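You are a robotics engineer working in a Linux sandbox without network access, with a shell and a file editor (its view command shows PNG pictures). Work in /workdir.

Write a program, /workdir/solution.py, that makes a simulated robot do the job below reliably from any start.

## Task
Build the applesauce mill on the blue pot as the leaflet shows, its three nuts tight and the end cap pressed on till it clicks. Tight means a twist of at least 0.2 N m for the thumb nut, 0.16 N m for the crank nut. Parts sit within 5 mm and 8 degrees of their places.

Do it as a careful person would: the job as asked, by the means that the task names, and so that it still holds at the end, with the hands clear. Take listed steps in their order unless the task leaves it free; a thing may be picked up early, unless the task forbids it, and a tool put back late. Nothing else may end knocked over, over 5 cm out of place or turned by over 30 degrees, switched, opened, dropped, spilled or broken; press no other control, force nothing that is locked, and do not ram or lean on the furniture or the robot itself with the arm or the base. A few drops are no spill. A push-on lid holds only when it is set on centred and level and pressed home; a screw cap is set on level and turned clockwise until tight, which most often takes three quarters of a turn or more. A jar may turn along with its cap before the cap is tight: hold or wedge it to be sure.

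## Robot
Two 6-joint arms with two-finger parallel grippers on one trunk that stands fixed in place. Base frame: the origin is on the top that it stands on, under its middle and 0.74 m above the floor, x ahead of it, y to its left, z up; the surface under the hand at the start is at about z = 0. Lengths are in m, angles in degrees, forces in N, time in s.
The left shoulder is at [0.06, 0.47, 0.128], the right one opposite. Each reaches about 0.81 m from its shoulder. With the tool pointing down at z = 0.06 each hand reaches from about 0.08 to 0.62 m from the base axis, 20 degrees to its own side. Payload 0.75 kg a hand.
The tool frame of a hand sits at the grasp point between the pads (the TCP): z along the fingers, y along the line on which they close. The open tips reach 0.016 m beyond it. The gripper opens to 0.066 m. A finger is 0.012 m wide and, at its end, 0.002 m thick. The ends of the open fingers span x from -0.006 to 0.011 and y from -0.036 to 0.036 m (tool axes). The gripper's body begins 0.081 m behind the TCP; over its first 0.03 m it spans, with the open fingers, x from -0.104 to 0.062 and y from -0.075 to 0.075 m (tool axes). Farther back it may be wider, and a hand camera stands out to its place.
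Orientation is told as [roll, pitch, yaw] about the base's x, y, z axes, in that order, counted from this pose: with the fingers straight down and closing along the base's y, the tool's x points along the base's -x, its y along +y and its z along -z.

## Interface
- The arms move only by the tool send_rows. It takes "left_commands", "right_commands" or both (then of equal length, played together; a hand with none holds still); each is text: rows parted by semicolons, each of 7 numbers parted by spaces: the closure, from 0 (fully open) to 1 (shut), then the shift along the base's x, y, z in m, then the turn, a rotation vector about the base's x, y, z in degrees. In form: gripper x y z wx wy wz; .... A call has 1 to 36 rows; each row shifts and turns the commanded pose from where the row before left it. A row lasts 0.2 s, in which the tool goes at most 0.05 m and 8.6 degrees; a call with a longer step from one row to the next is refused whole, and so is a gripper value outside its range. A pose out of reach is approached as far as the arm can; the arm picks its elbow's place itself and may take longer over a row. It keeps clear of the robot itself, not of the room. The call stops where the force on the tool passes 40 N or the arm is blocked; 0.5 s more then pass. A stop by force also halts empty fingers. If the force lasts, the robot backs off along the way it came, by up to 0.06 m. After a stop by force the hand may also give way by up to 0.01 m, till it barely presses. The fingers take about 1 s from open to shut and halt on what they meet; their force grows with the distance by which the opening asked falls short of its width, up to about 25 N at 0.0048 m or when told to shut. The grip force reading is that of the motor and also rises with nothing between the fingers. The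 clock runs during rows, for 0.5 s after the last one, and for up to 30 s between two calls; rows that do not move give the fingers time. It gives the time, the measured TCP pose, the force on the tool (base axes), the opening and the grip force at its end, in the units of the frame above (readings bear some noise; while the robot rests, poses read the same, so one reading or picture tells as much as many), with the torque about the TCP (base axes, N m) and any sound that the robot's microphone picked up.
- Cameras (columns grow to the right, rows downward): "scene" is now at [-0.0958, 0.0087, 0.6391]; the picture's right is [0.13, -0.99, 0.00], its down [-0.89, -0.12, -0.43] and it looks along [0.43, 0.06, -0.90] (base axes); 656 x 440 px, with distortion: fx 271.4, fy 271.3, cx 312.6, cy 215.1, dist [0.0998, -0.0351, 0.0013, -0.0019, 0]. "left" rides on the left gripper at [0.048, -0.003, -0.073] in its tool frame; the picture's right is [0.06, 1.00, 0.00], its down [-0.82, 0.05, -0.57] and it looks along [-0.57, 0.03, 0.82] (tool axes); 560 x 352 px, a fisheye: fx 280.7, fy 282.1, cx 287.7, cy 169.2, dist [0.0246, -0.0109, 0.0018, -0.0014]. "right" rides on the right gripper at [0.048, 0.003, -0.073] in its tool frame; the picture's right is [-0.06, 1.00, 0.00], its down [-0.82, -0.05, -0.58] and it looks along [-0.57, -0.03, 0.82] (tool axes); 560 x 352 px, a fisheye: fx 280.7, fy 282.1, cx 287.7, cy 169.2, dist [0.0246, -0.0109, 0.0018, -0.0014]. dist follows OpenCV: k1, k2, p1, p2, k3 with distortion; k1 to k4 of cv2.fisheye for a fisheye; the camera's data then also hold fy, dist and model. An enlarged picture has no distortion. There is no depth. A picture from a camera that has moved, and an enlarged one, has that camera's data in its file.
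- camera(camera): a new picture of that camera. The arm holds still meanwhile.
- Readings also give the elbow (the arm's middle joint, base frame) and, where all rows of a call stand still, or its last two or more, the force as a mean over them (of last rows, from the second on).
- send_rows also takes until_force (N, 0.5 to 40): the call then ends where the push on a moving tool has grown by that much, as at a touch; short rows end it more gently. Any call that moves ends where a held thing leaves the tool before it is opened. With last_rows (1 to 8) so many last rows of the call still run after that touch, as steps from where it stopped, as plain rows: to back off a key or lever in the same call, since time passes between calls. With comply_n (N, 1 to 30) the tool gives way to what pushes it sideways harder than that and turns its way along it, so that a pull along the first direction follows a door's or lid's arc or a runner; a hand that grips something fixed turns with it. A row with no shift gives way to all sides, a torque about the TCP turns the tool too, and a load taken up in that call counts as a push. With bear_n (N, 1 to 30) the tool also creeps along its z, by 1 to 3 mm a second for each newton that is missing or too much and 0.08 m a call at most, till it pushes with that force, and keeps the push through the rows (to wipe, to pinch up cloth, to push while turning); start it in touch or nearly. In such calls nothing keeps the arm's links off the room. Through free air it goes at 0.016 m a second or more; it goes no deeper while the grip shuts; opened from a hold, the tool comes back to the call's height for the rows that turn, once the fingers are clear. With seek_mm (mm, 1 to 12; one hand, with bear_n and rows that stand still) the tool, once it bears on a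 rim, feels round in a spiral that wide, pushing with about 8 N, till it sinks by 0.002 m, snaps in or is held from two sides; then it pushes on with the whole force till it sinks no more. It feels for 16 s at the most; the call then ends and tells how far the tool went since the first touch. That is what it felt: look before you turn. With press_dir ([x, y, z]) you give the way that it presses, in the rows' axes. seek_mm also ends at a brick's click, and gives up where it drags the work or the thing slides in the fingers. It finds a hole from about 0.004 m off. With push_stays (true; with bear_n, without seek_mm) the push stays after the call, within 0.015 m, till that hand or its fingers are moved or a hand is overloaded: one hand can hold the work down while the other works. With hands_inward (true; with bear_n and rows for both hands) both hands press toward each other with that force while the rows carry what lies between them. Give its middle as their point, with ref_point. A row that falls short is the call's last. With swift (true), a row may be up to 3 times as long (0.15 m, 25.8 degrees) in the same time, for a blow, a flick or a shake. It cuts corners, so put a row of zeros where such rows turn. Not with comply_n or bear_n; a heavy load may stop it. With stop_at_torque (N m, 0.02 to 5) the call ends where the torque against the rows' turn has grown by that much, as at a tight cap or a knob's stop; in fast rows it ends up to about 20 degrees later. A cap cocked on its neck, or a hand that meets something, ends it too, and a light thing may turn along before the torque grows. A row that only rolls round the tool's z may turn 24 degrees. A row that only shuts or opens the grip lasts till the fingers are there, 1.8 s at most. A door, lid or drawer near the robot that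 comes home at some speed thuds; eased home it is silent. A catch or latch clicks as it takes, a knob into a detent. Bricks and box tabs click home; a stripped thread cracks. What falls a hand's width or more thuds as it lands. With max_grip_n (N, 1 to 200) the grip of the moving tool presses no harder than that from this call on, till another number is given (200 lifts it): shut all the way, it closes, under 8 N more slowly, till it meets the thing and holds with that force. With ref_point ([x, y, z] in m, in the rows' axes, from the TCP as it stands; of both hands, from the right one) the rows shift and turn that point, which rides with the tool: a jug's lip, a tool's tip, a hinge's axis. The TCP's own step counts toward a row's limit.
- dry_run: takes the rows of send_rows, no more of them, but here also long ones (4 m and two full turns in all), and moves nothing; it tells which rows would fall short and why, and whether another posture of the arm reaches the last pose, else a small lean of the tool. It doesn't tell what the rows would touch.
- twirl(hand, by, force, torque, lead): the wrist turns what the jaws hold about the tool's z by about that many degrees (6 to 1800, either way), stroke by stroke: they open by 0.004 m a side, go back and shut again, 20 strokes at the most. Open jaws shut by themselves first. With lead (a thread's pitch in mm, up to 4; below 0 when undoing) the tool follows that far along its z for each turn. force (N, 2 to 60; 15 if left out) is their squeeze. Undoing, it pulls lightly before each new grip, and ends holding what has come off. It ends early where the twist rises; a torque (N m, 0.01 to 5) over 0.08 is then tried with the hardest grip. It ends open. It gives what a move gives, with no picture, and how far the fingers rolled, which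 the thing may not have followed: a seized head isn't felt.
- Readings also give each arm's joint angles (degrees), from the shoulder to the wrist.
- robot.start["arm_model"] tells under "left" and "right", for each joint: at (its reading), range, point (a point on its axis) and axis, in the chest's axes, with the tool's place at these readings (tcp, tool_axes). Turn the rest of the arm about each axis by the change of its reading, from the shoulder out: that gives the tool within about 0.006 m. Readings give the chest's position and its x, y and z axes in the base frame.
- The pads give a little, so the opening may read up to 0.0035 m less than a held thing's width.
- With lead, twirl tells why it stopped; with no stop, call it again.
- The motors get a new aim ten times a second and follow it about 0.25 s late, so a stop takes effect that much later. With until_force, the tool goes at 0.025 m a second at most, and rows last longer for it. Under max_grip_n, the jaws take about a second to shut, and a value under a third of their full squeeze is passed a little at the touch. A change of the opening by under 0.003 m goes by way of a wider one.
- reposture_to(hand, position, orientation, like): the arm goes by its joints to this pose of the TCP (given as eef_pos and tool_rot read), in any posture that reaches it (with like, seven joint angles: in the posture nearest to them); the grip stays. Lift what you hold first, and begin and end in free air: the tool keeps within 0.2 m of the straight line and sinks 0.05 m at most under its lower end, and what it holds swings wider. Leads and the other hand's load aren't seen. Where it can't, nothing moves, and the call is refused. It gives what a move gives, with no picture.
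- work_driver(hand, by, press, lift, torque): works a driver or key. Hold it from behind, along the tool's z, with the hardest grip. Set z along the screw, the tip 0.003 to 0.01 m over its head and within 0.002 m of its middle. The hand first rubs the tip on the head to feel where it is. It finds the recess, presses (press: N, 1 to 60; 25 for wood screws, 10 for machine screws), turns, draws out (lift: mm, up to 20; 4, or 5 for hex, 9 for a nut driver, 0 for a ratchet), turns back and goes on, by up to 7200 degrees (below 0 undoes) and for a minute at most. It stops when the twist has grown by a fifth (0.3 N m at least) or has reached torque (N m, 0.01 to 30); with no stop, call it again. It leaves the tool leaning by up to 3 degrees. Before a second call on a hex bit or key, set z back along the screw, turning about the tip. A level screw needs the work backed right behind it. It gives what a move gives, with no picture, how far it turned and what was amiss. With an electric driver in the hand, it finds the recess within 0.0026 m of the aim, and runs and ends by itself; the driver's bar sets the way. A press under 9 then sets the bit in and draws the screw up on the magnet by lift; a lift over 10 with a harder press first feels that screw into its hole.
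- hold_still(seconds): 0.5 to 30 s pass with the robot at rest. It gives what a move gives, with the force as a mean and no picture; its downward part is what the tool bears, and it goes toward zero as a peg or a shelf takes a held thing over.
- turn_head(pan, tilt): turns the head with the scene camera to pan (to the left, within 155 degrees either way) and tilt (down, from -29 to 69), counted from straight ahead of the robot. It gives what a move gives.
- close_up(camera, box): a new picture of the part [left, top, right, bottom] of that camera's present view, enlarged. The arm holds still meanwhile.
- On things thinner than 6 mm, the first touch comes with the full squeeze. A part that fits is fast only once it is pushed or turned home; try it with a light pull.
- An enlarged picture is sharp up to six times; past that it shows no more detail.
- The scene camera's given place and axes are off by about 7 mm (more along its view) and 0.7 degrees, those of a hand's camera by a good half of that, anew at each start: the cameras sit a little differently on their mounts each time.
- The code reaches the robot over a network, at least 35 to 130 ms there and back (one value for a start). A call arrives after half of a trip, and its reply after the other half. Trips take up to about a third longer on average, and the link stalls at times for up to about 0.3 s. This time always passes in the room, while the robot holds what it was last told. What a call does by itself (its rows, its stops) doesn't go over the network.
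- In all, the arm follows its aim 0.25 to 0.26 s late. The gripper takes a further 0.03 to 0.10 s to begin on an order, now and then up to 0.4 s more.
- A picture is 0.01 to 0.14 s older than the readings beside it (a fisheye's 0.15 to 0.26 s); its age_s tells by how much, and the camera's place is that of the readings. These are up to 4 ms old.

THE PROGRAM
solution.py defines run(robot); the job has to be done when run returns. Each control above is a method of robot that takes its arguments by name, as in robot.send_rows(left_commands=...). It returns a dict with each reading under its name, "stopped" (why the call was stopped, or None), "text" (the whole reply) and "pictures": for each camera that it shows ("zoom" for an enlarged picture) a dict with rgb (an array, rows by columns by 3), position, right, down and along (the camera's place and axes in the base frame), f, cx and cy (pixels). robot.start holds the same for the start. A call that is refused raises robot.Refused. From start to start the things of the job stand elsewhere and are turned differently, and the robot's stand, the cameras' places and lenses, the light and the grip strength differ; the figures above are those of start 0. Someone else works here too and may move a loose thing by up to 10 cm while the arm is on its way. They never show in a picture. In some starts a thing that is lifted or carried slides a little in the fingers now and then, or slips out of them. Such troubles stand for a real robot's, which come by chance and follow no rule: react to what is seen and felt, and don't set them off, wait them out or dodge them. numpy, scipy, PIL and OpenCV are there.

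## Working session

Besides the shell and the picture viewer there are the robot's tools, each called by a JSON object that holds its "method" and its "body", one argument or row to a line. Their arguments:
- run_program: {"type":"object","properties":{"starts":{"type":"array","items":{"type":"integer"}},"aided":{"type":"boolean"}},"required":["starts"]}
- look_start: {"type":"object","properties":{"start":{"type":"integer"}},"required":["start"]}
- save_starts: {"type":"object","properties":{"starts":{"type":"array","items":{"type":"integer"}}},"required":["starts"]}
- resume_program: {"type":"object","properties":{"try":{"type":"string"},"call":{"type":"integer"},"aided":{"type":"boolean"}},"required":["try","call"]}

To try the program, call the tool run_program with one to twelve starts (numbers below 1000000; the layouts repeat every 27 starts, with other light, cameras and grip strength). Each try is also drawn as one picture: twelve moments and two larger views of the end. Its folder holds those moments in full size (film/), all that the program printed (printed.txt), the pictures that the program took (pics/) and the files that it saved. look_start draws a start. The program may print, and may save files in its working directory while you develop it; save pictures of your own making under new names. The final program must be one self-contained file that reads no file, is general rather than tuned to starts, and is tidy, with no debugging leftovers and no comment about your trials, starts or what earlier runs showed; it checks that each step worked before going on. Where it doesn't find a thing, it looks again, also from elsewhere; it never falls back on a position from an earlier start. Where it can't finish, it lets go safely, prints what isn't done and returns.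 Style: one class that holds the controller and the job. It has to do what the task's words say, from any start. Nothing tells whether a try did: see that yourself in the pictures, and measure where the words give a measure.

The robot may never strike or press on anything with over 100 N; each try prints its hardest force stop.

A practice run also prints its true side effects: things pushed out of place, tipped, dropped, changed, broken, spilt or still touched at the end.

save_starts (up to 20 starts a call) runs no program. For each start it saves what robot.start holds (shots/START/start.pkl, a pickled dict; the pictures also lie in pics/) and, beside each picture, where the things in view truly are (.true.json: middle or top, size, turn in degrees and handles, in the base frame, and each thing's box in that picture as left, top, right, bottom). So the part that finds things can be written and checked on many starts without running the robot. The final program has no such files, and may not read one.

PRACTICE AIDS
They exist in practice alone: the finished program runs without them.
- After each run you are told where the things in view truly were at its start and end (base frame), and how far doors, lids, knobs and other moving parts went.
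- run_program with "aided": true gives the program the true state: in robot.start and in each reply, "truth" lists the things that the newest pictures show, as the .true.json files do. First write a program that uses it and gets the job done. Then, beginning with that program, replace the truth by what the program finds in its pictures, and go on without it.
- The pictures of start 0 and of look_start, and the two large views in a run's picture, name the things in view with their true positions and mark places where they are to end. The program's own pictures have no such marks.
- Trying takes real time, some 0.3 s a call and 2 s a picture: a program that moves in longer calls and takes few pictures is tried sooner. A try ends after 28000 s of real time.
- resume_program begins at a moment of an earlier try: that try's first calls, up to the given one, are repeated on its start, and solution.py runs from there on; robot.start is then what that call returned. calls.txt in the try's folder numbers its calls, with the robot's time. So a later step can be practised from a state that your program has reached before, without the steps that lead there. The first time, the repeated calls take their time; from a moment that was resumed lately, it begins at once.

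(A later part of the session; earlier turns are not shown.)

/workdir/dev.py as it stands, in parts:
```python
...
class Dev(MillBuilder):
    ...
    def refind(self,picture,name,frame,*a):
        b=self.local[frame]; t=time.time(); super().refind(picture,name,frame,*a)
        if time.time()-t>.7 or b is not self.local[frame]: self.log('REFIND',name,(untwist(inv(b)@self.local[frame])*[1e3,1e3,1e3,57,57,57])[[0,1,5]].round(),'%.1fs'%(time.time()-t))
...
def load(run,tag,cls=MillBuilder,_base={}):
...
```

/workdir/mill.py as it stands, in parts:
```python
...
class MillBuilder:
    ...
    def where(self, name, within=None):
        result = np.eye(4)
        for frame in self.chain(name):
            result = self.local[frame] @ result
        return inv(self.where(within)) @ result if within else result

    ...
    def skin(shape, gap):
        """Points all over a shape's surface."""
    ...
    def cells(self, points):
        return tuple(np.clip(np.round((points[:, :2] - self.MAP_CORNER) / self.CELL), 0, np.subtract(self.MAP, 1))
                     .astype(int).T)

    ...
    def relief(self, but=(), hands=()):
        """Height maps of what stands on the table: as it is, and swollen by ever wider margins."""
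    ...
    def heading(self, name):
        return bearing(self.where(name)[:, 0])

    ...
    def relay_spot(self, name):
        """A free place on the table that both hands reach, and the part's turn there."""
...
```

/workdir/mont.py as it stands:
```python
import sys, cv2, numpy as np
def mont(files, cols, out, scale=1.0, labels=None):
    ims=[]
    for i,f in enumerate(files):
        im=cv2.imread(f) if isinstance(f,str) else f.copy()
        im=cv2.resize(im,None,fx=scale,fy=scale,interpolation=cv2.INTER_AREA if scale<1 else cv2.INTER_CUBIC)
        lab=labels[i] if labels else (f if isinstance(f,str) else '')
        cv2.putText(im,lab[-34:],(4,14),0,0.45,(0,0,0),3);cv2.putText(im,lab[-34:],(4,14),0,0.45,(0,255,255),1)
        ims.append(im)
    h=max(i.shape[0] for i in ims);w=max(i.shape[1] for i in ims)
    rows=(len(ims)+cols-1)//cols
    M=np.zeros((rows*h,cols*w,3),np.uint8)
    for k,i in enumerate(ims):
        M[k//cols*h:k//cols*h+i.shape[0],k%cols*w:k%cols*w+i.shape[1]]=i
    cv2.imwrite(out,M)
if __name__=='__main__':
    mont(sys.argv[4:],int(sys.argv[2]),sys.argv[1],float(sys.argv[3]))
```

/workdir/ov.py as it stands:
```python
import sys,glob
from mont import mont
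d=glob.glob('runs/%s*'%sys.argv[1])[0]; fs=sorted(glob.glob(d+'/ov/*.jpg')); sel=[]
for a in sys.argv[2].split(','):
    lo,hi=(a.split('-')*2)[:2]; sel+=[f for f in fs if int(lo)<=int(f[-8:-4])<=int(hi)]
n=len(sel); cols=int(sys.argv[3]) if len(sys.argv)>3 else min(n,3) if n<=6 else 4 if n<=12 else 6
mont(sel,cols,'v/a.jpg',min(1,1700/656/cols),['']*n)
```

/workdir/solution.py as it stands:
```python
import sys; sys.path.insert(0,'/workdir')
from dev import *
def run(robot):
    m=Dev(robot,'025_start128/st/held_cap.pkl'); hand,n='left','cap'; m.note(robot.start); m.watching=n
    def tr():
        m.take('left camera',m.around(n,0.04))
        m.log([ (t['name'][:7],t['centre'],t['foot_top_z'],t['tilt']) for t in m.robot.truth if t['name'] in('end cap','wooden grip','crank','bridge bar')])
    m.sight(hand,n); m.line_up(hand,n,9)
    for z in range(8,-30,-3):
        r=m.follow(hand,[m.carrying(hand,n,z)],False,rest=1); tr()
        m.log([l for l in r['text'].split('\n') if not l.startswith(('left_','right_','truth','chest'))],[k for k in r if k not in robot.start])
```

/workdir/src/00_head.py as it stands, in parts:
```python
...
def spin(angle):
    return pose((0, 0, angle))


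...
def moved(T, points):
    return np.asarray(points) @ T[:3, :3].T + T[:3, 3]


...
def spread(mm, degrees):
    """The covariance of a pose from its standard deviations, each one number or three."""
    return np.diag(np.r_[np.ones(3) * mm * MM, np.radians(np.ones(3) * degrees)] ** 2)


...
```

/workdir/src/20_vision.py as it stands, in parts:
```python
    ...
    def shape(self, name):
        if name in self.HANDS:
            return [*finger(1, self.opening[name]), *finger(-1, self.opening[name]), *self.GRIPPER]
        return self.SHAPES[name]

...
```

```bash
cd /workdir && sed -n 261,500p src/60_job.py; cat dev.py full.py build.sh sm.sh lo.sh lg.sh
```

```text
            detour, helper, hold, place = min(moves, key=lambda move: move[0])
            if detour == np.inf:
                break
            self.pick(helper, name, hold)
            self.set_down(helper, name, place)
        if cost == np.inf:
            raise Mishap(f'no hand can bring the {name} to the mill')
        self.add_frame('seat', part.base, inv(self.where(part.base)) @ end, spread(0, 0))
        self.pick(hand, name, grasp)
        return hand

    def add_part(self, name):
        for thing in ('pot', name):
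            if thing not in self.local:
                self.locate(thing)
        if name in self.mill():
            return self.inspect(name)
        hand, height = self.parent[name] if self.parent[name] in self.HANDS else self.fetch(name), self.PARTS[name].entry
        self.clicked = False
        if name in ('washer', 'bush'):
            # Once they are on the spindle, these parts draw it to the middle, where the bar's hole is.
            self.insert(hand, name, height, 13)
            self.attach('seat', 'bar' if name == 'bush' else 'bowl')
            seat, height = self.local['seat'], 10
            self.add_frame('seat', self.parent['seat'], pose((0, 0, bearing(seat[:, 0])), (0, 0, seat[2, 3])), spread(0, 0))
        self.insert(hand, name, height, self.THREAD if name in self.TORQUES else 0)
        self.release(hand, name, self.PARTS[name].base)
        if name == 'crank':
            # Till its nut is on, the crank hangs down toward its pin.
            self.local[name] = self.local[name] @ pose((0, 8, 0))
        self.loosen(name, spread(1, 1.5))
        self.inspect(name, self.watch(hand, name, 0.04)[name])

    def inspect(self, name, seen=False):
        """Makes sure that a part which has been let go sits in its place."""
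        if not (seen and name in (*self.TORQUES, 'cap')):
            for hand in self.HANDS:
                self.park(hand)
            seen = self.look('scene camera', name, 0.05, self.landmarks())[name] is not False or seen
        if not seen:
            self.lose(name)
            raise Mishap(f'the {name} is not on the mill')
        self.unsettle()

    # ---- Turning things about their axes, with the left hand upright ----

    def grip_on_axis(self, name, pads, roll):
        """Grips a part of the mill at a height in mm, with the last joint at an angle and the arm relaxed."""
        def over(height):
            point = moved(self.where(name), (0, 0, (pads + height) * MM))
            return self.tool_at(point, self.outward(name) - roll) @ shift(self.PAD[0])

        self.open_to('left', self.gap(name) + 0.002)
        if norm(step_between(self.where('left'), over(0))[:2]) > 0.01:
            self.travel('left', self.raised('left', over(40)))
        else:
            self.roll('left', self.posture('left', self.as_read('left', over(0)))[5] - self.aim['left'][5], 23)
        if step_between(over(0), self.where('left'))[2] > 0.012:
            self.watch('left', name, 0.04)
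            self.settle('left', over(18), 0.002)
            self.settle('left', over(6), 0.002)
        self.unsettle()
        if not self.watch('left', name, 0.03)[name]:
            raise Mishap(f'the {name} is not between the fingers')
        self.settle('left', over(0), 0.001)
        self.closure['left'] = 1.0
        self.relax('left')
        if self.empty('left'):
            raise Mishap(f'the fingers miss the {name}')

    def let_go(self, name, rise=0.0):
        self.relax('left')
        self.open_to('left', self.gap(name) + 0.002)
        self.send('left', [], rest=1)
        if rise:
            self.follow('left', self.line(self.where('left'), self.drawn_up('left', self.where('left'), rise), 0.01))

    def revolve(self, name, heading):
        """Turns the bar with the bowl, or the crank by its nut, to a heading."""
        handle, base = 'crank nut' if name == 'crank' else name, self.PARTS[name].base
        for _ in range(4):
            angle = wrapped(heading - self.heading(name))
            if abs(angle) < 4:
                return
            self.use('left')
            roll = np.clip(angle / 2 + wrapped(self.outward(name) - self.heading(name) - angle / 2, 180), -160, 160)
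            self.grip_on_axis(handle, self.PARTS[handle].pads[0] + 1, roll)
            angle = roll - np.clip(roll - wrapped(heading - self.heading(name)), -160, 160)
            self.roll('left', -angle, 5)
            self.local[base] = self.local[base] @ spin(angle)
            self.let_go(handle, 0.04)
            self.unsettle()
            self.watch('left', name, 0.04)
        raise Mishap(f'the {name} does not turn')

    def align(self, name):
        """Turns the bar, or the crank, into line with the pot's handles, as the leaflet draws them."""
        near, line = (self.heading('bar'), 'pot') if name == 'bar' else (self.outward('bar') + 180, 'bar')
        self.revolve(name, near + wrapped(self.heading(line) - near, 180))

    def pin_hold(self):
        """How the right hand stops the crank from turning: nearly level, under the left hand, with the pin in its fork."""
        return self.tool_at((0.054, 0, 0.03), 180, 80)

    def hold_crank(self):
        relief, axis = self.relief(but=['crank']), shift(*self.where('crank')[:3, 3])
        self.revolve('crank', min(range(0, 360, 5), key=lambda heading: self.strain(
            'right', axis @ spin(heading) @ self.pin_hold(), 0.03, 0.04, relief)))
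        self.use('right')
        self.open_to('right', 0.05)
        self.travel('right', shift(z=0.015) @ self.where('crank') @ self.pin_hold() @ shift(z=-0.05))
        for back in (0.025, 0):
            self.watch('right', 'crank', 0.05)
            self.settle('right', self.where('crank') @ self.pin_hold() @ shift(z=-back), 0.002)
        self.open_to('right', 0.011)
        self.send('right', [], rest=1)

    def free_crank(self):
        self.open_to('right', 0.04)
        self.send('right', [], rest=1)
        self.follow('right', self.line(self.where('right'), self.where('right') @ shift(z=-0.06), 0.01))

    def screw_down(self, name):
        """Runs a nut down in long strokes, then turns it step by step till it is tight, with a third to spare."""
        part, goal, idle = self.PARTS[name], 1.35 * self.TORQUES[name], [0.05]
        for _ in range(14):
            self.grip_on_axis(name, 9 - 0.4 * self.thread[name], -150)
            height = min(self.thread[name], self.local[name][2, 3] / MM - part.seat[2] + 1.2)
            turned, torque = np.clip(360 * (height - 0.6), 0, 300), 0
            self.thread[name] = max(height - 300 / 360, 0)
            if turned:
                idle.append(self.roll('left', turned, 18))
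            while turned < 300 and self.opening['left'] > (part.width - 2.5) * MM:
                step = np.clip(60 * (goal - torque), 2.5, 15)
                turned, torque = turned + step, self.roll('left', step, 8) - np.median(idle)
                if torque > goal:
                    torque = np.mean([self.roll('left', 0, 1) for _ in range(3)]) - np.median(idle)
                if torque > goal:
                    return self.let_go(name, 0.04)
            self.let_go(name)
        raise Mishap(f'the {name} does not get tight')

    def tighten(self, name):
        if name == 'crank nut':
            self.hold_crank()
        self.screw_down(name)
        self.unsettle()
        self.watch('left', name, 0.05)
        if name == 'crank nut':
            self.free_crank()

    def press_cap(self):
        """Presses the cap on, no harder than it takes to hear it click."""
        if not self.clicked:
            self.grip_on_axis('cap', 7, wrapped(self.outward('cap') - self.heading('crank'), 180))
            start, down = self.where('left'), -self.where('crank')[:3, 2]
            for depth in np.arange(0.003, 0.026, 0.002):
                if not self.clicked:
                    self.follow('left', [shift(*down * depth) @ start], False, rest=1)
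            self.let_go('cap', 0.04)
            self.unsettle()
            self.watch('left', 'cap', 0.06)
        if not self.clicked:
            raise Mishap('the cap does not click')

    # ---- The job ----

    def recover(self, for_good=False):
        """After a mishap: gets the hands clear, puts back what they still hold, and looks at the mill afresh."""
        self.note(self.robot.hold_still(seconds=1))
        for hand in self.HANDS:
            if self.held(hand) and self.empty(hand):
                self.lose(self.held(hand)[0])
            self.droop[hand][:] = 0
            self.aim[hand] = self.aim[hand] - self.lead(hand)
            if not self.held(hand):
                self.open_to(hand, self.opening[hand] + 0.012)
                self.send(hand, [])
            self.reset_aim(hand)
            self.withdraw(hand)
            for name in self.held(hand):
                if for_good or name != 'spindle':
                    self.set_down(hand, name, self.origin[name])
            self.park(hand)
        if 'pot' in self.local:
            self.unsettle()
            top = [name for name in self.mill() if name in ('pot', 'collar', 'bowl')][-1]
            shifts = [shift(x, y) for x, y in itertools.product(np.arange(-0.1, 0.11, 0.05), repeat=2)]
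            self.refind(self.take('scene camera', self.around(top, 0.1)), top, 'pot', shifts, spread((20, 20, 0), (0, 0, 5)))
            self.look('scene camera', top, 0.04, self.landmarks())

    def persist(self, step, *arguments):
        """Does a step, and after a mishap does it over. Tells whether it got done."""
        for self.setbacks in range(6):
            try:
                if self.setbacks:
                    self.recover()
                step(*arguments)
                return True
            except Exception as problem:
                self.report(problem)
        return False

    @staticmethod
    def report(problem):
        print(f'Setback: {problem}.')

    def steps(self):
        """The job's steps, each as a description, a method and its arguments."""
        yield 'find the parts', self.survey
        for name in self.PARTS:
            yield f'fit the {name}', self.add_part, name
            if name in self.TORQUES:
                yield f'tighten the {name}', self.tighten, name
            if name == 'second thumb nut':
                yield "line the bar up with the pot's handles", self.align, 'bar'
            if name == 'crank nut':
                yield 'line the crank up with the bar', self.align, 'crank'
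        yield 'press the cap on', self.press_cap
        yield 'leave the crank in line with the bar', self.align, 'crank'

    def build(self):
        steps, undone = list(self.steps()), []
        while steps:
            description, step, *arguments = steps.pop(0)
            if not self.persist(step, *arguments):
                undone.append(description)
                self.persist(self.recover, True)
                if step != self.align:
                    undone, steps = undone + [later[0] for later in steps], []
        for hand in self.HANDS:
            self.persist(self.park, hand)
        print('Not done: ' + '; '.join(undone) + '.' if undone else 'The mill is built.')


def run(robot):
    MillBuilder(robot).build()
import sys,pickle,time,os; sys.path.insert(0,'/workdir')
from mill import *
np.set_printoptions(precision=2,suppress=True,linewidth=200)
NAMES={'enamel pot':'pot','pot collar':'collar','mill bowl':'bowl','sieve disc':'sieve','spindle':'spindle','spindle holder':'holder','sweep paddle':'paddle','spring':'spring','thrust washer':'washer','bridge bar':'bar','bearing bush':'bush','crank':'crank','wooden grip':'grip','thumb nut':'first thumb nut','crank nut':'crank nut','end cap':'cap'}
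def truth_poses(truth):
    out={}
    for t in truth:
        n=NAMES.get(t['name'])
        if not n: continue
        if n in out: n='second thumb nut'
        T=shift(*t['centre'][:2],t['foot_top_z'][0])@spin(t['yaw'])
        out[n]=T@shift(-.0301) if n=='crank' else T
    return out
def overlay(m,pic,founds,label=''):
    im=cv2.cvtColor(np.clip(pic['rgb']*min(3,235/np.percentile(pic['rgb'],99)),0,255).astype(np.uint8),cv2.COLOR_RGB2BGR)
    for i,(n,f) in enumerate(founds):
        if f is None: continue
        for p,s in zip(f['pixels'],f['support']):
            cv2.circle(im,(int(round(p[0]*8)),int(round(p[1]*8))),6,(0,255,0) if s>.4 else (255,0,255),-1,cv2.LINE_AA,3)
        t='%s q%.2f s%.1f'%(n,f['quality'],f['surprise'])
        cv2.putText(im,t,(4,34+16*i),0,.5,(0,0,0),3); cv2.putText(im,t,(4,34+16*i),0,.5,(0,255,255),1)
    cv2.putText(im,label,(4,16),0,.5,(0,0,0),3); cv2.putText(im,label,(4,16),0,.5,(255,255,255),1)
    return im

class Counted:
    def __init__(self,robot,owner,n=0): self._r=robot; self._o=owner; self.n=n; self.start=robot.start; self.Refused=robot.Refused; self.truth={}; self.seen={}; self.t=0; self.wall={}
    def __getattr__(self,k):
        f=getattr(self._r,k)
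        def g(**kw):
            t=time.time(); r=f(**kw); self.n+=1; self.wall[k]=self.wall.get(k,0)+time.time()-t
            if r.get('truth'): self.truth=r['truth']
            for t in self.truth:
                o=self.seen.get((t['name'],)); n=NAMES.get(t['name'])
                if o and n and norm(np.subtract(o['centre'],t['centre']))>.006 and max(t['foot_top_z'][0],o['foot_top_z'][0])<.002 and self._o.parent.get(n) not in('left','right'): self._o.log('MOVED',n,o['centre'],t['centre'],t['tilt'])
                self.seen[t['name'],*np.round(t['centre'],2)*('thumb' in t['name'])]=t
            self.t=r.get('time_s',self.t)
            if k not in('camera','close_up','dry_run'):
                extra=[l for l in r['text'].split('\n') if l and not l.startswith(('left_','right_','time_s','chest','head pan','truth','left joints allow','right joints allow'))]
                extra=[l for l in extra if not l.startswith(('Done','All '))or len(l)>40]
                if r['stopped'] or extra: self._o.log('   TEXT',k,r['stopped'],extra)
            return r
        return g
class Dev(MillBuilder):
    def __init__(self,robot,state=None):
        self.f=open('log.txt','w',buffering=1); self.pic=None; os.makedirs('ov',exist_ok=True); os.makedirs('st',exist_ok=True); self.t0=time.time(); self.watching=None; self.ctx={}
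        if state:
            st=pickle.load(open('/workdir/runs/'+state,'rb'))
            class R: start=pickle.load(open('/workdir/shots/0/start.pkl','rb'))
            super().__init__(R); self.robot=Counted(robot,self,st.pop('n')); self.__dict__.update(st)
        else: super().__init__(Counted(robot,self))
    def log(self,*a): print('%d %.0f'%(self.robot.n,self.robot.t),*a,file=self.f)
    def state(self,but=()): return dict({k:v for k,v in self.__dict__.items() if k not in ('f','pic','fs','robot','skins','body','finger','t0','random',*but)},n=self.robot.n)
    def save(self,tag,**ctx):
        self.ctx=ctx; pickle.dump(self.state(),open('st/%s.pkl'%tag.replace(' ','_'),'wb')); self.log('SAVE',tag,'wall %.0f'%(time.time()-self.t0))
    def flush(self):
        if self.pic is not None:
            cv2.imwrite('ov/%04d.jpg'%self.pic['n'],overlay(self,self.pic,self.fs,'%d %s'%(self.pic['n'],self.pic['camera'])))
            self.log(' PIC',self.pic['n'],self.pic['camera'][:5],'; '.join('%s q%.2f s%.1f n%d'%(n,f['quality'],f['surprise'],len(f['pixels'])) for n,f in self.fs if f))
        self.pic=None
    def take(self,camera,points=None):
        self.flush(); self.pic=super().take(camera,points); self.fs=[]
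        if self.pic:
            self.pic['n']=self.robot.n
            pickle.dump(dict(self.state(('lens','unknown')),pic={k:(cv2.imencode('.jpg',v,[1,97])[1] if k=='rgb' else v) for k,v in self.pic.items() if k!='smooth'}),open('st/p%04d.pkl'%self.robot.n,'wb'))
        return self.pic
    def fit(self,*a,**k):
        f=super().fit(*a,**k); self.tried=getattr(self,'tried',[])[-3:]+[f]; return f
    def learn(self,name,within,information,pull):
        self.used=next((f for f in getattr(self,'tried',[]) if f and f['information'] is information),None); super().learn(name,within,information,pull)
    def measure(self,pic,name,**k):
        self.tried=[]; self.used=None; r=super().measure(pic,name,**k); f=self.used or (self.tried or [None])[0]
        self.fs.append((name+('' if r else '!')+('*' if self.used and f is not self.tried[0] else ''),f)); self.tried=[]; self.used=None; return r
    def look(self,*a,**k):
        r=super().look(*a,**k); self.flush(); self.off(); return r
    def off(self,*a):
        if self.watching: self.log('    off',self.offset(self.watching),*a)
    def follow(self,hand,tools,*a,**k):
        pre=(self.aim[hand].copy(),self.posture(hand,self.read[hand]),[self.posture(hand,self.as_read(hand,t)) for t in tools],self.droop[hand].copy())
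        r=super().follow(hand,tools,*a,**k)
        pickle.dump((self.robot.n,hand,*pre,self.aim[hand].copy(),self.posture(hand,self.read[hand]),(a or [k.get('free',True)])[0],self.held(hand),r[hand+'_ft_force'],r[hand+'_ft_torque']),open('moves.pkl','ab'))
        if tools: self.log('  mv',hand[0],len(tools),'err',(step_between(tools[-1],self.where(hand))[:3]*1e3).round(1),'lead',self.lead(hand).round(1),'F',r[hand+'_ft_force'],'op',r[hand+'_opening'],*(['off',self.offset(self.watching).round(1)] if self.watching else []))
        return r
    def show_truth(self,names):
        for t in self.robot.truth:
            n=NAMES.get(t['name'])
            if n in names or (n and 'thumb' in n and 'second thumb nut' in names): self.log('TRUE',n,t['centre'],'yaw',t['yaw'],'tilt',t['tilt'],t['foot_top_z'],'| est',(self.where(n)[:3,3]*1e3).round(1),'yaw %.1f tilt %.1f'%(bearing(self.where(n)[:,0]),lean(self.where(n))))
    def pick(self,hand,name,grasp):
        self.log('PICK',name,hand,'tilt %.0f'%(180-lean(grasp))); super().pick(hand,name,grasp)
        self.log('HELD',name,step_between(inv(grasp),self.where(name,hand))*[1e3,1e3,1e3,1,1,1],self.opening[hand])
    def insert(self,hand,name,*a):
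        if self.watching!=name: self.save('held '+name,hand=hand,name=name)
        self.watching=name; return super().insert(hand,name,*a)
    def roll(self,hand,angle,pace):
        t=super().roll(hand,angle,pace); self.log('  roll %.0f to %.0f T %.2f'%(angle,self.aim[hand][5],t),'lead',self.lead(hand).round(1),self.opening[hand]); return t
    def tighten(self,name):
        self.save('tighten '+name); super().tighten(name); self.log('DONE tight',name); self.show_truth(self.mill())
    def revolve(self,name,heading):
        self.save('revolve '+name); self.log('REVOLVE',name,round(self.heading(name)),round(heading)); super().revolve(name,heading)
    def line_up(self,*a):
        self.log('LINE',a[1],round(a[2],1)); return super().line_up(*a)
    def add_part(self,name):
        self.save('before '+name); super().add_part(name)
    def inspect(self,name,*a):
        try: super().inspect(name,*a)
        finally: self.watching=None
        self.show_truth(self.mill())
    def survey(self):
        super().survey(); self.check_survey()
    def report(self,problem):
        import traceback; self.flush(); self.watching=None; self.log('MISHAP',repr(problem)); self.save('mishap %d'%self.robot.n); traceback.print_exc(file=self.f)
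        self.mishaps=getattr(self,'mishaps',0)+1
        if self.mishaps>9: raise SystemExit
    def press_cap(self):
        self.save('press'); super().press_cap(); self.log('DONE click'); self.show_truth(self.mill())
    def refind(self,picture,name,frame,*a):
        b=self.local[frame]; t=time.time(); super().refind(picture,name,frame,*a)
        if time.time()-t>.7 or b is not self.local[frame]: self.log('REFIND',name,(untwist(inv(b)@self.local[frame])*[1e3,1e3,1e3,57,57,57])[[0,1,5]].round(),'%.1fs'%(time.time()-t))
    def claim(self,camera,name,guess):
        self.tried=[]; r=super().claim(camera,name,guess); f=(self.tried or [None])[-1]
        self.log('CLAIM',name,guess[:2,3],r,f and 'q%.2f c%.2f'%(f['quality'],self.miscolour(self.pic,name,f['pose'])))
        self.fs.append((name+('' if r else '!'),f)); self.flush(); return r
    def check_survey(self):
        TP=truth_poses(list(self.robot.seen.values())); bad=[]
        for n,T in TP.items():
            if n not in self.local: bad.append(n+' MISSING'); continue
            e=min(norm((self.where(n)-X)[:2,3]) for k,X in TP.items() if k[-9:]==n[-9:]); p=self.PARTS[n].period if n!='pot' else 180
            a=abs(wrapped(bearing(T[:,0])-bearing(self.where(n)[:,0]),p)) if p else 0
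            if e>.02 or a>8: bad.append('%s %.0fmm %.0fdeg'%(n,e*1e3,a))
        self.log('SURVEY',bad,[self.where(n)[:2,3] if n in self.local else None for n in self.SOUGHT[:2]],'wall %.0f'%(time.time()-self.t0))
        r=self.relief()[0]; im=np.dstack([np.clip(r*800+80,0,255)*(r>=0)]*3); im[...,2]+=self.unknown*3000; cv2.imwrite('map.png',im.clip(0,255).astype(np.uint8)[300:70:-1,430:70:-1])
    def aided_start(self):
        import json
        for h in self.HANDS: self.learn_mount(h)
        for h in self.HANDS: self.park(h)
        self.note(self.robot.turn_head(pan=4,tilt=57)); p=self.take('scene camera')
        self.add_frame('scene camera',None,self.given_pose(p),spread((6,6,10),.7))
        TP=truth_poses(self.robot.truth); TP['holder']=TP['spindle']@shift(z=-.005)
        from t_plan import LF
        S=int(os.getcwd().split('start')[-1].split('_')[0])
        for n,T in TP.items(): self.add_frame(n,None,T,spread((4,4,.2),(.3,.3,3 if n not in self.PARTS or self.PARTS[n].period else .1)))
        self.add_frame('leaflet',None,shift(*LF[S%27]),spread((15,15,1),(.5,1,1)))
        for n in ('pot','collar','bowl','bar','leaflet'): self.look('scene camera',n,.03,self.near(n,.15))

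def load(run,tag,cls=MillBuilder,_base={}):
    import glob
    st=pickle.load(open(glob.glob('/workdir/runs/%s*/st/%s.pkl'%(run,tag if isinstance(tag,str) else 'p%04d'%tag))[0],'rb'))
    if not _base:
        class R: start=pickle.load(open('/workdir/shots/0/start.pkl','rb'))
        _base.update(MillBuilder(R).__dict__)
    m=cls.__new__(cls); m.__dict__.update(_base); m.__dict__.update(st)
    if 'pic' in st:
        m.pic['rgb']=cv2.imdecode(m.pic['rgb'],1); m.pic['smooth']=cv2.GaussianBlur(m.pic['rgb'].astype(np.float32),(0,0),.8)
    return m
import sys; sys.path.insert(0,'/workdir')
from dev import *
def run(robot):
    Dev(robot).build()
#!/bin/sh
cd /workdir && cat src/*.py > mill.py && python3 -c "import mill"
#!/bin/sh
# sm.sh RUNPREFIX: one-line summary per try
for d in /workdir/runs/$1*; do echo "== $(basename $d)"; grep -E "SURVEY|LINE|PICK|MISHAP|TEXT|DONE|MOVED|REFIND" $d/log.txt | sed -E 's/\[array.*//; s/^([0-9]+) [0-9]+ /\1 /; s/first thumb nut/tn1/; s/second thumb nut/tn2/; s/LINE [a-z12 ]+ ([-0-9.]+)$/L\1/; s/PICK (.*) (l|r)[a-z]+ tilt /\1 \2/' | cut -c1-${2:-160} | tr '\n' ';'; echo; done
#!/bin/sh
# lo.sh RUN from to: compact log
/workdir/lg.sh $1 $2 $3 400 | sed -E 's/lead \[[^]]*\] F \[[^],]*, [^],]*, ([^]]*)\]/F\1/; s/ n[0-9]+//g; s/^([0-9]+) [0-9]+ /\1 /; s/PIC [0-9]+ //; s/ q0\./ ./g' | grep -vE "TRUE" | cut -c1-${4:-150}
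#!/bin/sh
# lg.sh RUN from to [width]
awk -v a=$2 -v b=$3 '$1>=a && $1<=b' /workdir/runs/$1*/log.txt | grep -v 'None \["[a-z]* joints allow' | sed 's/  */ /g;s/\[ /[/g;s/\. / /g;s/first thumb nut/tn1/g;s/second thumb nut/tn2/g' | cut -c1-${4:-230}
```

```bash
cd /workdir && ./build.sh && ls runs/025_start127/st | grep -v '^p0' ; cat > t2.py <<'E'
from dev import *
import time
m=load('025_start127',589)
st=pickle.load(open('/workdir/runs/025_start127/st/before_bar.pkl','rb')); m.unknown=st['unknown']; m.lens=st['lens']
print(m.heading('bar'))
t=time.time()
m.refind(m.pic,'bar','bowl',[spin(a-90) for a in range(0,180,9)],spread((2,2,0),(0,0,4))); print(m.heading('bar'),time.time()-t)
for h in m.HANDS:
    tool=m.where(h)
    points = moved(tool, np.vstack([m.load(h), m.skin(m.shape(h)[:6], 0.006)]))
    print((np.maximum(m.relief()[2][m.cells(points)], 0) - points[:, 2]).max() + 0.015)
t=time.time(); print(m.relay_spot('crank')[0][:3,3],time.time()-t)
E
OMP_NUM_THREADS=1 python3 t2.py; cat t_plan.py | head -60
```

```text
before_bar.pkl
before_bowl.pkl
before_collar.pkl
before_first_thumb_nut.pkl
before_paddle.pkl
before_second_thumb_nut.pkl
before_sieve.pkl
before_spindle.pkl
before_spring.pkl
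before_washer.pkl
end.pkl
held_bar.pkl
held_bowl.pkl
held_collar.pkl
held_first_thumb_nut.pkl
held_paddle.pkl
held_second_thumb_nut.pkl
held_sieve.pkl
held_spindle.pkl
held_spring.pkl
held_washer.pkl
revolve_bar.pkl
tighten_first_thumb_nut.pkl
tighten_second_thumb_nut.pkl
44.024132006785
26.024043069925156 0.6997840404510498
-0.02583920265389951
-0.24761715101663545
[ 0.24 -0.03  0.  ] 0.32349610328674316
from dev import *
import json
LF={0:(.53,.08),1:(.5,.15),2:(.56,.12),3:(.535,.08),4:(.54,.1),5:(.52,.1),6:(.565,.17),7:(.52,.01),8:(.497,.093),9:(.565,.08),10:(.493,.075),11:(.555,.15),12:(.52,.13),13:(.51,.04),14:(.545,.08),15:(.585,.12),16:(.52,.06),17:(.56,.08),18:(.55,.11),19:(.5,.14),20:(.52,.02),21:(.58,.1),22:(.565,.1),23:(.565,.13),24:(.515,.09),25:(.535,.08),26:(.54,.1)}
def world(S,cls=MillBuilder):
    class R: start=pickle.load(open(f'shots/{S}/start.pkl','rb'))
    m=cls(R); TP=truth_poses(json.load(open(f'shots/{S}/pics/000_scene.true.json'))['things'])
    TP['holder']=TP['spindle']@shift(z=-.005); TP['leaflet']=shift(*LF[S%27])
    for n,T in TP.items(): m.add_frame(n,None,T,spread(1,1))
    return m
if __name__=='__main__':
  for S in map(int,sys.argv[1:]):
    m=world(S); t=time.time(); print(S,end=' ')
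    for n,p in m.PARTS.items():
        if n not in m.local: print(n,'MISSING',end=' '); continue
        seat=m.where(p.base)@shift(*np.multiply(p.seat,MM))
        if n=='bowl': seat=pose((0,0,bearing(seat[:3,3]-m.shoulder['left'])+90),seat[:3,3])
        ends=[seat@spin(a) for a in range(0,360,15 if p.period==0 or n=='spindle' else 90 if p.base=='spindle' else 180)]
        tilts=(0,15,30,45,60,-15,-30)
        d=[m.best_move(h,n,[m.where(n)],ends,p.entry*MM+.012,(0,) if 'nut' in n else tilts) for h in (m.HANDS if n in('collar','spindle','bowl') else ['left'])]
        d=min(d,key=lambda x:x[0])
        s='%s%.0f/t%.0f'%(d[1][0],d[0],180-lean(d[2]))
        if d[0]>70:
            pk=min([(o[0],h,180-lean(o[1])) for h in m.HANDS for o in m.options(h,n,[m.where(n)],.03,tilts,m.relief([n]))])
            pt=min([(o[0],180-lean(o[1])) for o in m.options('left',n,ends,p.entry*MM+.012,(0,) if 'nut' in n else tilts,m.relief([n]))])
            s=('' if d[0]==np.inf else s)+'[%s%.0f/t%.0f>%.0f/t%.0f]'%(pk[1][0],pk[0],pk[2],*pt)
        print(n[:3]+n[-1]+':'+s,end=' ',flush=True)
        m.add_frame(n,None,seat,spread(1,1))
    print('%.0fs'%(time.time()-t))
```

```bash
cd /workdir && cp full.py solution.py
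```

```text
(no output)
```

{"method": "run_program", "body": {
  "starts": [126,127,129,131],
  "aided": true
}}

```text
start 126: the program ran to its end; ended at 710 s after 524 calls; force stops 0; side effects: none; picture: runs/027_start126/film.png
truly, at the start (base frame, m): enamel pot middle [0.348, 0.163, 0.04], turned -90.0 degrees; pot collar middle [0.277, -0.089, 0.009], turned -88.0 degrees; mill bowl middle [0.443, 0.395, 0.051], turned -90.0 degrees; sieve disc middle [0.139, 0.185, 0.011], turned 16.0 degrees; spindle middle [0.466, -0.288, 0.06], turned -81.0 degrees; sweep paddle middle [0.265, -0.256, 0.02], turned -99.0 degrees; spring middle [0.397, -0.289, 0.012], turned 31.0 degrees; thrust washer middle [0.4, 0.537, 0.004], turned -141.0 degrees; bridge bar middle [0.403, -0.064, 0.005], turned -89.0 degrees; bearing bush middle [0.208, 0.277, 0.009], turned -57.0 degrees; crank middle [0.489, -0.081, 0.025], turned 85.0 degrees; wooden grip middle [0.537, -0.151, 0.016], turned -92.0 degrees; thumb nut middle [0.22, 0.454, 0.007], turned 62.0 degrees; thumb nut middle [0.468, 0.191, 0.007], turned -43.0 degrees; crank nut middle [0.485, 0.056, 0.008], turned -133.0 degrees; end cap middle [0.464, -0.185, 0.008], turned -100.0 degrees
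truly, at the end (base frame, m): enamel pot middle [0.348, 0.163, 0.04], turned -90.0 degrees; pot collar middle [0.346, 0.162, 0.083], turned -40.0 degrees; mill bowl middle [0.345, 0.163, 0.125], turned -138.0 degrees; sieve disc middle [0.344, 0.161, 0.089], turned 44.0 degrees; spindle middle [0.344, 0.161, 0.139], turned 57.0 degrees; sweep paddle middle [0.344, 0.161, 0.102], turned -33.0 degrees; spring middle [0.343, 0.161, 0.134], turned 93.0 degrees; thrust washer middle [0.344, 0.161, 0.149], turned 80.0 degrees; bridge bar middle [0.345, 0.163, 0.158], turned -138.0 degrees; bearing bush middle [0.208, 0.277, 0.009], turned -57.0 degrees; crank middle [0.489, -0.081, 0.025], turned 85.0 degrees; wooden grip middle [0.537, -0.151, 0.016], turned -92.0 degrees; thumb nut middle [0.412, 0.223, 0.17], turned 17.0 degrees; thumb nut middle [0.468, 0.191, 0.007], turned -43.0 degrees; crank nut middle [0.485, 0.056, 0.008], turned -133.0 degrees; end cap middle [0.464, -0.185, 0.008], turned -100.0 degrees
Not done: fit the second thumb nut; tighten the second thumb nut; line the bar up with the pot's handles; fit the bush; fit the crank; fit the crank nut; tighten the crank nut; line the crank up with the bar; fit the grip; fit the cap; press the cap on; leave the crank in line with the bar.

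start 127: the program ran to its end; ended at 1477 s after 1043 calls; force stops 0; side effects: none; picture: runs/027_start127/film.png
truly, at the start (base frame, m): enamel pot middle [0.334, 0.141, 0.04], turned -91.0 degrees; pot collar middle [0.25, -0.092, 0.009], turned -84.0 degrees; mill bowl middle [0.385, 0.434, 0.051], turned -98.0 degrees; sieve disc middle [0.121, 0.087, 0.011], turned 55.0 degrees; spindle middle [0.548, -0.186, 0.06], turned -90.0 degrees; sweep paddle middle [0.187, -0.282, 0.02], turned 117.0 degrees; spring middle [0.276, -0.325, 0.012], turned -146.0 degrees; thrust washer middle [0.043, 0.277, 0.004], turned 134.0 degrees; bridge bar middle [0.429, -0.116, 0.005], turned -101.0 degrees; bearing bush middle [0.19, 0.417, 0.009], turned 74.0 degrees; crank middle [0.527, -0.28, 0.025], turned 166.0 degrees; wooden grip middle [0.403, -0.289, 0.016], turned -84.0 degrees; thumb nut middle [0.249, 0.509, 0.007], turned -120.0 degrees; thumb nut middle [0.249, 0.421, 0.007], turned -114.0 degrees; crank nut middle [0.457, 0.045, 0.008], turned 156.0 degrees; end cap middle [0.407, -0.367, 0.008], turned -22.0 degrees
truly, at the end (base frame, m): enamel pot middle [0.334, 0.14, 0.04], turned -91.0 degrees; pot collar middle [0.333, 0.14, 0.083], turned -35.0 degrees; mill bowl middle [0.332, 0.139, 0.125], turned -90.0 degrees; sieve disc middle [0.332, 0.138, 0.089], turned 132.0 degrees; sweep paddle middle [0.331, 0.138, 0.102], turned -84.0 degrees; spring middle [0.331, 0.138, 0.134], turned 82.0 degrees; bridge bar middle [0.331, 0.139, 0.158], turned -90.0 degrees; bearing bush middle [0.33, 0.14, 0.163], turned 101.0 degrees; crank middle [0.328, 0.172, 0.196], turned 92.0 degrees; wooden grip middle [0.327, 0.203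, 0.194], turned -35.0 degrees; thumb nut middle [0.331, 0.229, 0.17], turned -150.0 degrees; thumb nut middle [0.332, 0.049, 0.17], turned -145.0 degrees; crank nut middle [0.33, 0.141, 0.19], turned -115.0 degrees; end cap middle [0.327, 0.203, 0.218], turned 41.0 degrees; shipping label middle [0.283, 0.685, 0.075], turned -90.0 degrees; yellow pop stick middle [0.28, -0.675, 0.047], turned -90.0 degrees
The mill is built.

start 129: the program ran to its end; ended at 1749 s after 1163 calls; force stops 0; side effects: none; picture: runs/027_start129/film.png
truly, at the start (base frame, m): enamel pot middle [0.403, 0.091, 0.04], turned -178.0 degrees; pot collar middle [0.316, -0.095, 0.009], turned -90.0 degrees; mill bowl middle [0.443, 0.395, 0.051], turned -90.0 degrees; sieve disc middle [0.265, 0.275, 0.011], turned -113.0 degrees; spindle middle [0.521, -0.274, 0.06], turned -73.0 degrees; sweep paddle middle [0.126, -0.237, 0.02], turned -68.0 degrees; spring middle [0.596, -0.237, 0.012], turned -57.0 degrees; thrust washer middle [0.422, 0.211, 0.004], turned 104.0 degrees; bridge bar middle [0.446, -0.11, 0.005], turned -90.0 degrees; bearing bush middle [0.145, 0.313, 0.009], turned 87.0 degrees; crank middle [0.502, -0.07, 0.025], turned -90.0 degrees; wooden grip middle [0.502, -0.175, 0.016], turned 1.0 degrees; thumb nut middle [0.184, 0.57, 0.007], turned -26.0 degrees; thumb nut middle [0.237, 0.401, 0.007], turned -20.0 degrees; crank nut middle [0.63, -0.169, 0.008], turned -68.0 degrees; end cap middle [0.409, -0.336, 0.008], turned -14.0 degrees
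truly, at the end (base frame, m): enamel pot middle [0.403, 0.091, 0.04], turned -178.0 degrees; pot collar middle [0.405, 0.091, 0.083], turned -13.0 degrees; mill bowl middle [0.407, 0.09, 0.125], turned -176.0 degrees; sieve disc middle [0.409, 0.09, 0.089], turned -156.0 degrees; spindle middle [0.408, 0.09, 0.139], turned 91.0 degrees; sweep paddle middle [0.409, 0.09, 0.102], turned 2.0 degrees; thrust washer middle [0.407, 0.09, 0.149], turned 79.0 degrees; bridge bar middle [0.408, 0.09, 0.158], turned -176.0 degrees; bearing bush middle [0.407, 0.09, 0.163], turned 128.0 degrees; crank middle [0.375, 0.088, 0.196], turned -177.0 degrees; wooden grip middle [0.345, 0.086, 0.195], turned 70.0 degrees; thumb nut middle [0.317, 0.084, 0.17], turned 112.0 degrees; thumb nut middle [0.497, 0.096, 0.17], turned -105.0 degrees; crank nut middle [0.406, 0.09, 0.19], turned 135.0 degrees; end cap middle [0.344, 0.087, 0.219], turned 2.0 degrees; blue pop stick middle [0.274, -0.675, 0.047], turned -90.0 degrees
The mill is built.

start 131: the program ran to its end; ended at 1572 s after 1147 calls; force stops 0; side effects: none; picture: runs/027_start131/film.png
truly, at the start (base frame, m): enamel pot middle [0.316, 0.134, 0.04], turned -88.0 degrees; pot collar middle [0.305, -0.075, 0.009], turned -92.0 degrees; mill bowl middle [0.564, 0.462, 0.051], turned 10.0 degrees; sieve disc middle [0.352, 0.323, 0.011], turned -165.0 degrees; spindle middle [0.584, -0.265, 0.06], turned -101.0 degrees; sweep paddle middle [0.21, -0.229, 0.02], turned 103.0 degrees; spring middle [0.398, -0.28, 0.012], turned -76.0 degrees; thrust washer middle [0.337, 0.489, 0.004], turned -125.0 degrees; bridge bar middle [0.436, -0.109, 0.005], turned -83.0 degrees; bearing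 bush middle [0.273, 0.435, 0.009], turned 151.0 degrees; crank middle [0.64, -0.171, 0.025], turned 151.0 degrees; wooden grip middle [0.502, -0.013, 0.016], turned -4.0 degrees; thumb nut middle [0.108, 0.342, 0.007], turned 140.0 degrees; thumb nut middle [0.443, 0.256, 0.007], turned 127.0 degrees; crank nut middle [0.448, -0.286, 0.008], turned -68.0 degrees; end cap middle [0.125, -0.258, 0.008], turned -118.0 degrees
truly, at the end (base frame, m): enamel pot middle [0.316, 0.131, 0.04], turned -87.0 degrees; pot collar middle [0.315, 0.13, 0.083], turned -45.0 degrees; mill bowl middle [0.316, 0.131, 0.125], turned 91.0 degrees; sieve disc middle [0.316, 0.129, 0.089], turned -134.0 degrees; spindle middle [0.316, 0.131, 0.139], turned -88.0 degrees; sweep paddle middle [0.316, 0.13, 0.102], turned 90.0 degrees; spring middle [0.316, 0.13, 0.134], turned -72.0 degrees; thrust washer middle [0.316, 0.131, 0.149], turned 100.0 degrees; bridge bar middle [0.316, 0.131, 0.158], turned -89.0 degrees; bearing bush middle [0.317, 0.132, 0.163], turned 102.0 degrees; crank middle [0.316, 0.165, 0.195], turned 91.0 degrees; wooden grip middle [0.316, 0.194, 0.194], turned 38.0 degrees; thumb nut middle [0.316, 0.041, 0.17], turned 152.0 degrees; thumb nut middle [0.315, 0.221, 0.17], turned 111.0 degrees; crank nut middle [0.317, 0.134, 0.19], turned -92.0 degrees; end cap middle [0.316, 0.196, 0.218], turned -87.0 degrees
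The mill is built.
```

```bash
cd /workdir && ./sm.sh 027
```

```text
== 027_start126
44 SURVEY [] ;44 collar l0;61 L6;77 bowl l21;93 L18;106 sieve l0;120 L10;137 spindle r45;153 L16;170 paddle r0;186 paddle l0;192 MISHAP RuntimeError('the paddle is not where it was');    self.log('PICK',name,hand,'tilt %.0f'%(180-lean(grasp))); super().pick(hand,name,grasp);203 paddle l0;217 L111;243 spring r0;261 spring l0;280 L71;299 washer l0;313 L48;324 L10;337 bar l15;351 L39;369 tn1 l0;383 L11;480 DONE tight tn1;480 MISHAP RuntimeError('no hand can bring the tn2 to the mill');489 MISHAP RuntimeError('no hand can bring the tn2 to the mill');496 MISHAP RuntimeError('no hand can bring the tn2 to the mill');503 MISHAP RuntimeError('no hand can bring the tn2 to the mill');510 MISHAP RuntimeError('no hand can bring the tn2 to the mill');517 MISHAP RuntimeError('no hand can bring the tn2 to the mill');
== 027_start127
35 SURVEY [] ;35 collar l0;49 L6;63 bowl l21;80 L18;97 sieve l0;111 L10;124 spindle r45;138 L16;152 paddle r0;170 paddle l0;186 L111;209 spring r0;227 spring l0;244 L71;264 washer l0;279 L48;292 L10;305 bar r0;322 bar l0;338 L39;357 tn1 l0;374 L11;480 DONE tight tn1;480 tn2 l0;497 L11;606 DONE tight tn2;622 bush l0;636 L39;644 L10;659 crank r0;661 MISHAP RuntimeError('the crank is not where it was');    self.log('PICK',name,hand,'tilt %.0f'%(180-lean(grasp))); super().pick(hand,name,grasp);672 crank r0;674 MISHAP RuntimeError('the crank is not where it was');    self.log('PICK',name,hand,'tilt %.0f'%(180-lean(grasp))); super().pick(hand,name,grasp);685 crank r0;699 crank l0;717 L20;732 crank nut l0;747 L11;774 REFIND crank [0. 0. 0.] 1.6s;776 REFIND crank [-0.  0. -0.] 1.3s;785 REFIND crank [-0.  0.  9.] 1.5s;887 DONE tight crank nut;887 MISHAP RuntimeError('the right hand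 finds no free way');940 grip r0;958 grip l0;976 L41;989 REFIND crank [ 0.  0. -9.] 1.0s;995 cap r30;1012 cap l0;1029 L9;1037    TEXT send_rows None ['heard: snap'];1041 DONE click;
== 027_start129
35 SURVEY [] ;35 collar l0;53 L6;67 bowl l21;84 L18;101 sieve l0;116 L10;134 spindle r45;152 L16;168 paddle r0;185 paddle l15;203 L111;229 spring r15;247 spring l0;265 L71;284 washer l30;294    TEXT send_rows None ['left hand out of reach, approached as far as the arm can: row 27 (row 27: joint 5 at its end (1 is at the shoulder); short by 0.013;295 MISHAP RuntimeError('the left arm falls short of its goal');309 washer l30;320    TEXT send_rows None ['left hand out of reach, approached as far as the arm can: row 31 (row 31: joint 5 at its end (1 is at the shoulder); short by 0.011;321 MISHAP RuntimeError('the left arm falls short of its goal');324    TEXT send_rows None ['left hand out of reach, approached as far as the arm can: row 5 (row 5: joint 5 at its end (1 is at the shoulder); short by 0.019 m;325 MISHAP RuntimeError('the left arm falls short of its goal');328    TEXT send_rows None ['left hand out of reach, approached as far as the arm can: row 1 (row 1: joint 5 at its end (1 is at the shoulder); short by 0.004 m;328 MISHAP RuntimeError('the left arm falls short of its goal');331    TEXT send_rows None ['left hand out of reach, approached as far as the arm can: row 1 (row 1: joint 5 at its end (1 is at the shoulder); short by 0.014 m;332 MISHAP RuntimeError('the left arm falls short of its goal');346 washer l30;364 washer l0;380 L48;393 L10;408 bar r15;426 bar l0;444 L39;460 tn1 l0;475 L11;587 DONE tight tn1;588 tn2 l0;604 L11;711 DONE tight tn2;725 bush l0;742 L39;755 L10;764 L9.6;775 L9.6;784 L9.5;791 L9.6;801 L9.6;808 L9.5;823 crank r15;839 crank l0;855 L20;868 crank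 nut r30;884 crank nut l0;903 L11;1034 DONE tight crank nut;1038 REFIND bar [ 0. -0. -9.] 0.9s;1050 grip r0;1068 grip l0;1086 L41;1101 cap r0;1116 cap l0;1134 L9;1157    TEXT send_rows None ['heard: snap'];1161 DONE click;
== 027_start131
35 SURVEY [] ;35 collar l0;51 L6;63 bowl l21;80 L18;93 sieve l0;110 L10;124 spindle r45;139 L16;154 paddle r0;170 paddle l0;186 L111;213 spring r0;228 spring l0;244 L71;265 washer l0;280 L48;291 L10;306 bar r0;321 bar l0;340 L39;359 tn1 l0;376 L11;478 DONE tight tn1;543 tn2 l15;558 tn2 l0;575 L11;678 DONE tight tn2;692 bush l0;707 L39;716 L10;727 L8.6;740 crank r30;756 crank l0;773 L20;788 crank nut r0;806 crank nut l0;824 L11;872 REFIND crank [0. 0. 9.] 1.5s;968    TEXT send_rows None ["right hand out of reach, approached as far as the arm can: row 6 (row 6: the arm would meet the robot's body; short by 0.006 m and ;968 DONE tight crank nut;968 MISHAP RuntimeError('the right hand finds no free way');995 REFIND crank [  0.  -0. -18.] 1.5s;997 REFIND crank [ 0.  0. -0.] 1.5s;1007 grip r15;1028 grip l0;1043 REFIND crank [ 0. -0.  0.] 0.7s;1045 REFIND crank [-0.  0. -0.] 1.2s;1046 REFIND crank [ 0. -0.  0.] 0.8s;1046 L41;1058 L4.7;1068 REFIND crank [0. 0. 0.] 1.2s;1071 REFIND crank [0. 0. 9.] 1.3s;1071 cap r0;1086 cap l0;1104 L9;1127    TEXT send_rows None ['heard: snap'];1131 DONE click;
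```

View /workdir/runs/027_start129/film.png

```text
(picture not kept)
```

```bash
cd /workdir && ./lo.sh 027_start126 178 206; echo; ./lo.sh 027_start127 655 688; python3 ov.py 027_start127 661,668-674,681-687 4
```

```text
179 mv r 4 err [-0.3 -0.9 -2.9] F-7.3 op 0.0277
180 right paddle .86 s0.6
180 HELD paddle [-0.49 0.05 -0.97 -0.24 -0.13 -0.23] 0.0277
181 mv r 8 err [-1.2 0.5 0.4] F-1.5 op 0.0277
182 right paddle .83 s0.4
183 mv r 4 err [-1.6 0.3 0.5] F3.7 op 0.0277
184 mv r 2 err [-0.4 0.8 2.4] F12.8 op 0.0277
186 mv r 5 err [0.5 0.7 0.4] F-5.8 op 0.0429
186 PICK paddle left tilt 0
187 mv r 24 err [0.7 0.3 2.9] F4.4 op 0.0429
189 mv l 26 err [3.1 1.1 4.8] F3.5 op 0.0659
190 left paddle .82 s3.6
191 mv l 5 err [-0.1 -0.5 -2.8] F3.7 op 0.0429
192 left paddle! .02 s0.3
192 MISHAP RuntimeError('the paddle is not where it was')
192 SAVE mishap 192 wall 302
196 mv l 28 err [0.5 1.4 -0.3] F5.4 op 0.055
200 scene 
201 scene collar .91 s2.0; sieve .77 s0.7; spindle .71 s1.2; pot .70 s1.1; bowl .82 s2.5
201 SAVE before paddle wall 312
202 scene 
203 CLAIM paddle [0.16 0.01] True .79 c0.00
203 scene paddle .79 s1.3
203 PICK paddle left tilt 0
204 mv l 30 err [0.1 -0.6 0.4] F4.9 op 0.0659
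205 left paddle .84 s0.7
206 mv l 4 err [-0.4 0.5 -1.2] F3.9 op 0.0429

655 mv l 4 err [0.5 -1.3 1.4] F-6.3 op 0.04 off [0.3 -0.4 0.8 -0.2 -0.1 0 ]
656 left bar .89 s0.5; bowl .86 s0.8; paddle .87 s1.3; spindle! .50 s7.5; bush .90 s1.2
656 off [0.1 0.55 0.96 -0.46 0.41 0.06]
657 mv l 19 err [2.4 -0.1 0.4] F5.0 op 0.04 off [0.1 0.6 1 -0.5 0.4 0.1]
659 scene bar .88 s1.1; bowl .82 s3.4; paddle .77 s1.1; spindle .68 s5.7; tn1 .65 s1.5; tn2 .73 s1.6; pot .80 s2.9; bush .89 s3.6
659 off [0.48 0.52 0.17 -0.01 -0.28 0.09]
659 SAVE before crank wall 1214
659 PICK crank right tilt 0
660 mv r 16 err [1 0.7 2.7] F4.8 op 0.0659
661 right crank! .71 s6.6
661 MISHAP RuntimeError('the crank is not where it was')
661 SAVE mishap 661 wall 1225
667 mv r 15 err [0.3 1.5 -1 ] F4.9 op 0.0659
669 scene 
670 scene bar .90 s0.5; paddle .73 s1.6; spindle .58 s0.9; bush .93 s1.9; tn1 .72 s1.5; tn2 .73 s1.4; pot .71 s0.4; bowl .78 s1.8
670 SAVE before crank wall 1238
671 scene 
672 CLAIM crank [0.56 -0.28] True .54 c0.04
672 scene crank .54 s1.4
672 PICK crank right tilt 0
673 mv r 16 err [-0.9 0.2 1.2] F3.9 op 0.0659
674 right crank! .71 s6.7
674 MISHAP RuntimeError('the crank is not where it was')
674 SAVE mishap 674 wall 1253
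680 mv r 16 err [0.2 4.5 -1.1] F6.9 op 0.0659
682 scene 
683 scene bar .90 s0.5; paddle .76 s1.7; spindle .58 s0.3; bush .92 s2.0; tn1 .73 s1.5; tn2 .73 s1.6; pot .71 s0.3; bowl .78 s1.8
683 SAVE before crank wall 1267
684 scene 
685 CLAIM crank [0.56 -0.28] True .53 c0.03
685 scene crank .53 s1.4
685 PICK crank right tilt 0
686 mv r 16 err [1.1 -5.1 2 ] F5.1 op 0.0659
687 right crank* .54 s0.8
688 mv r 4 err [-0.9 1 -2 ] F4.2 op 0.03
```

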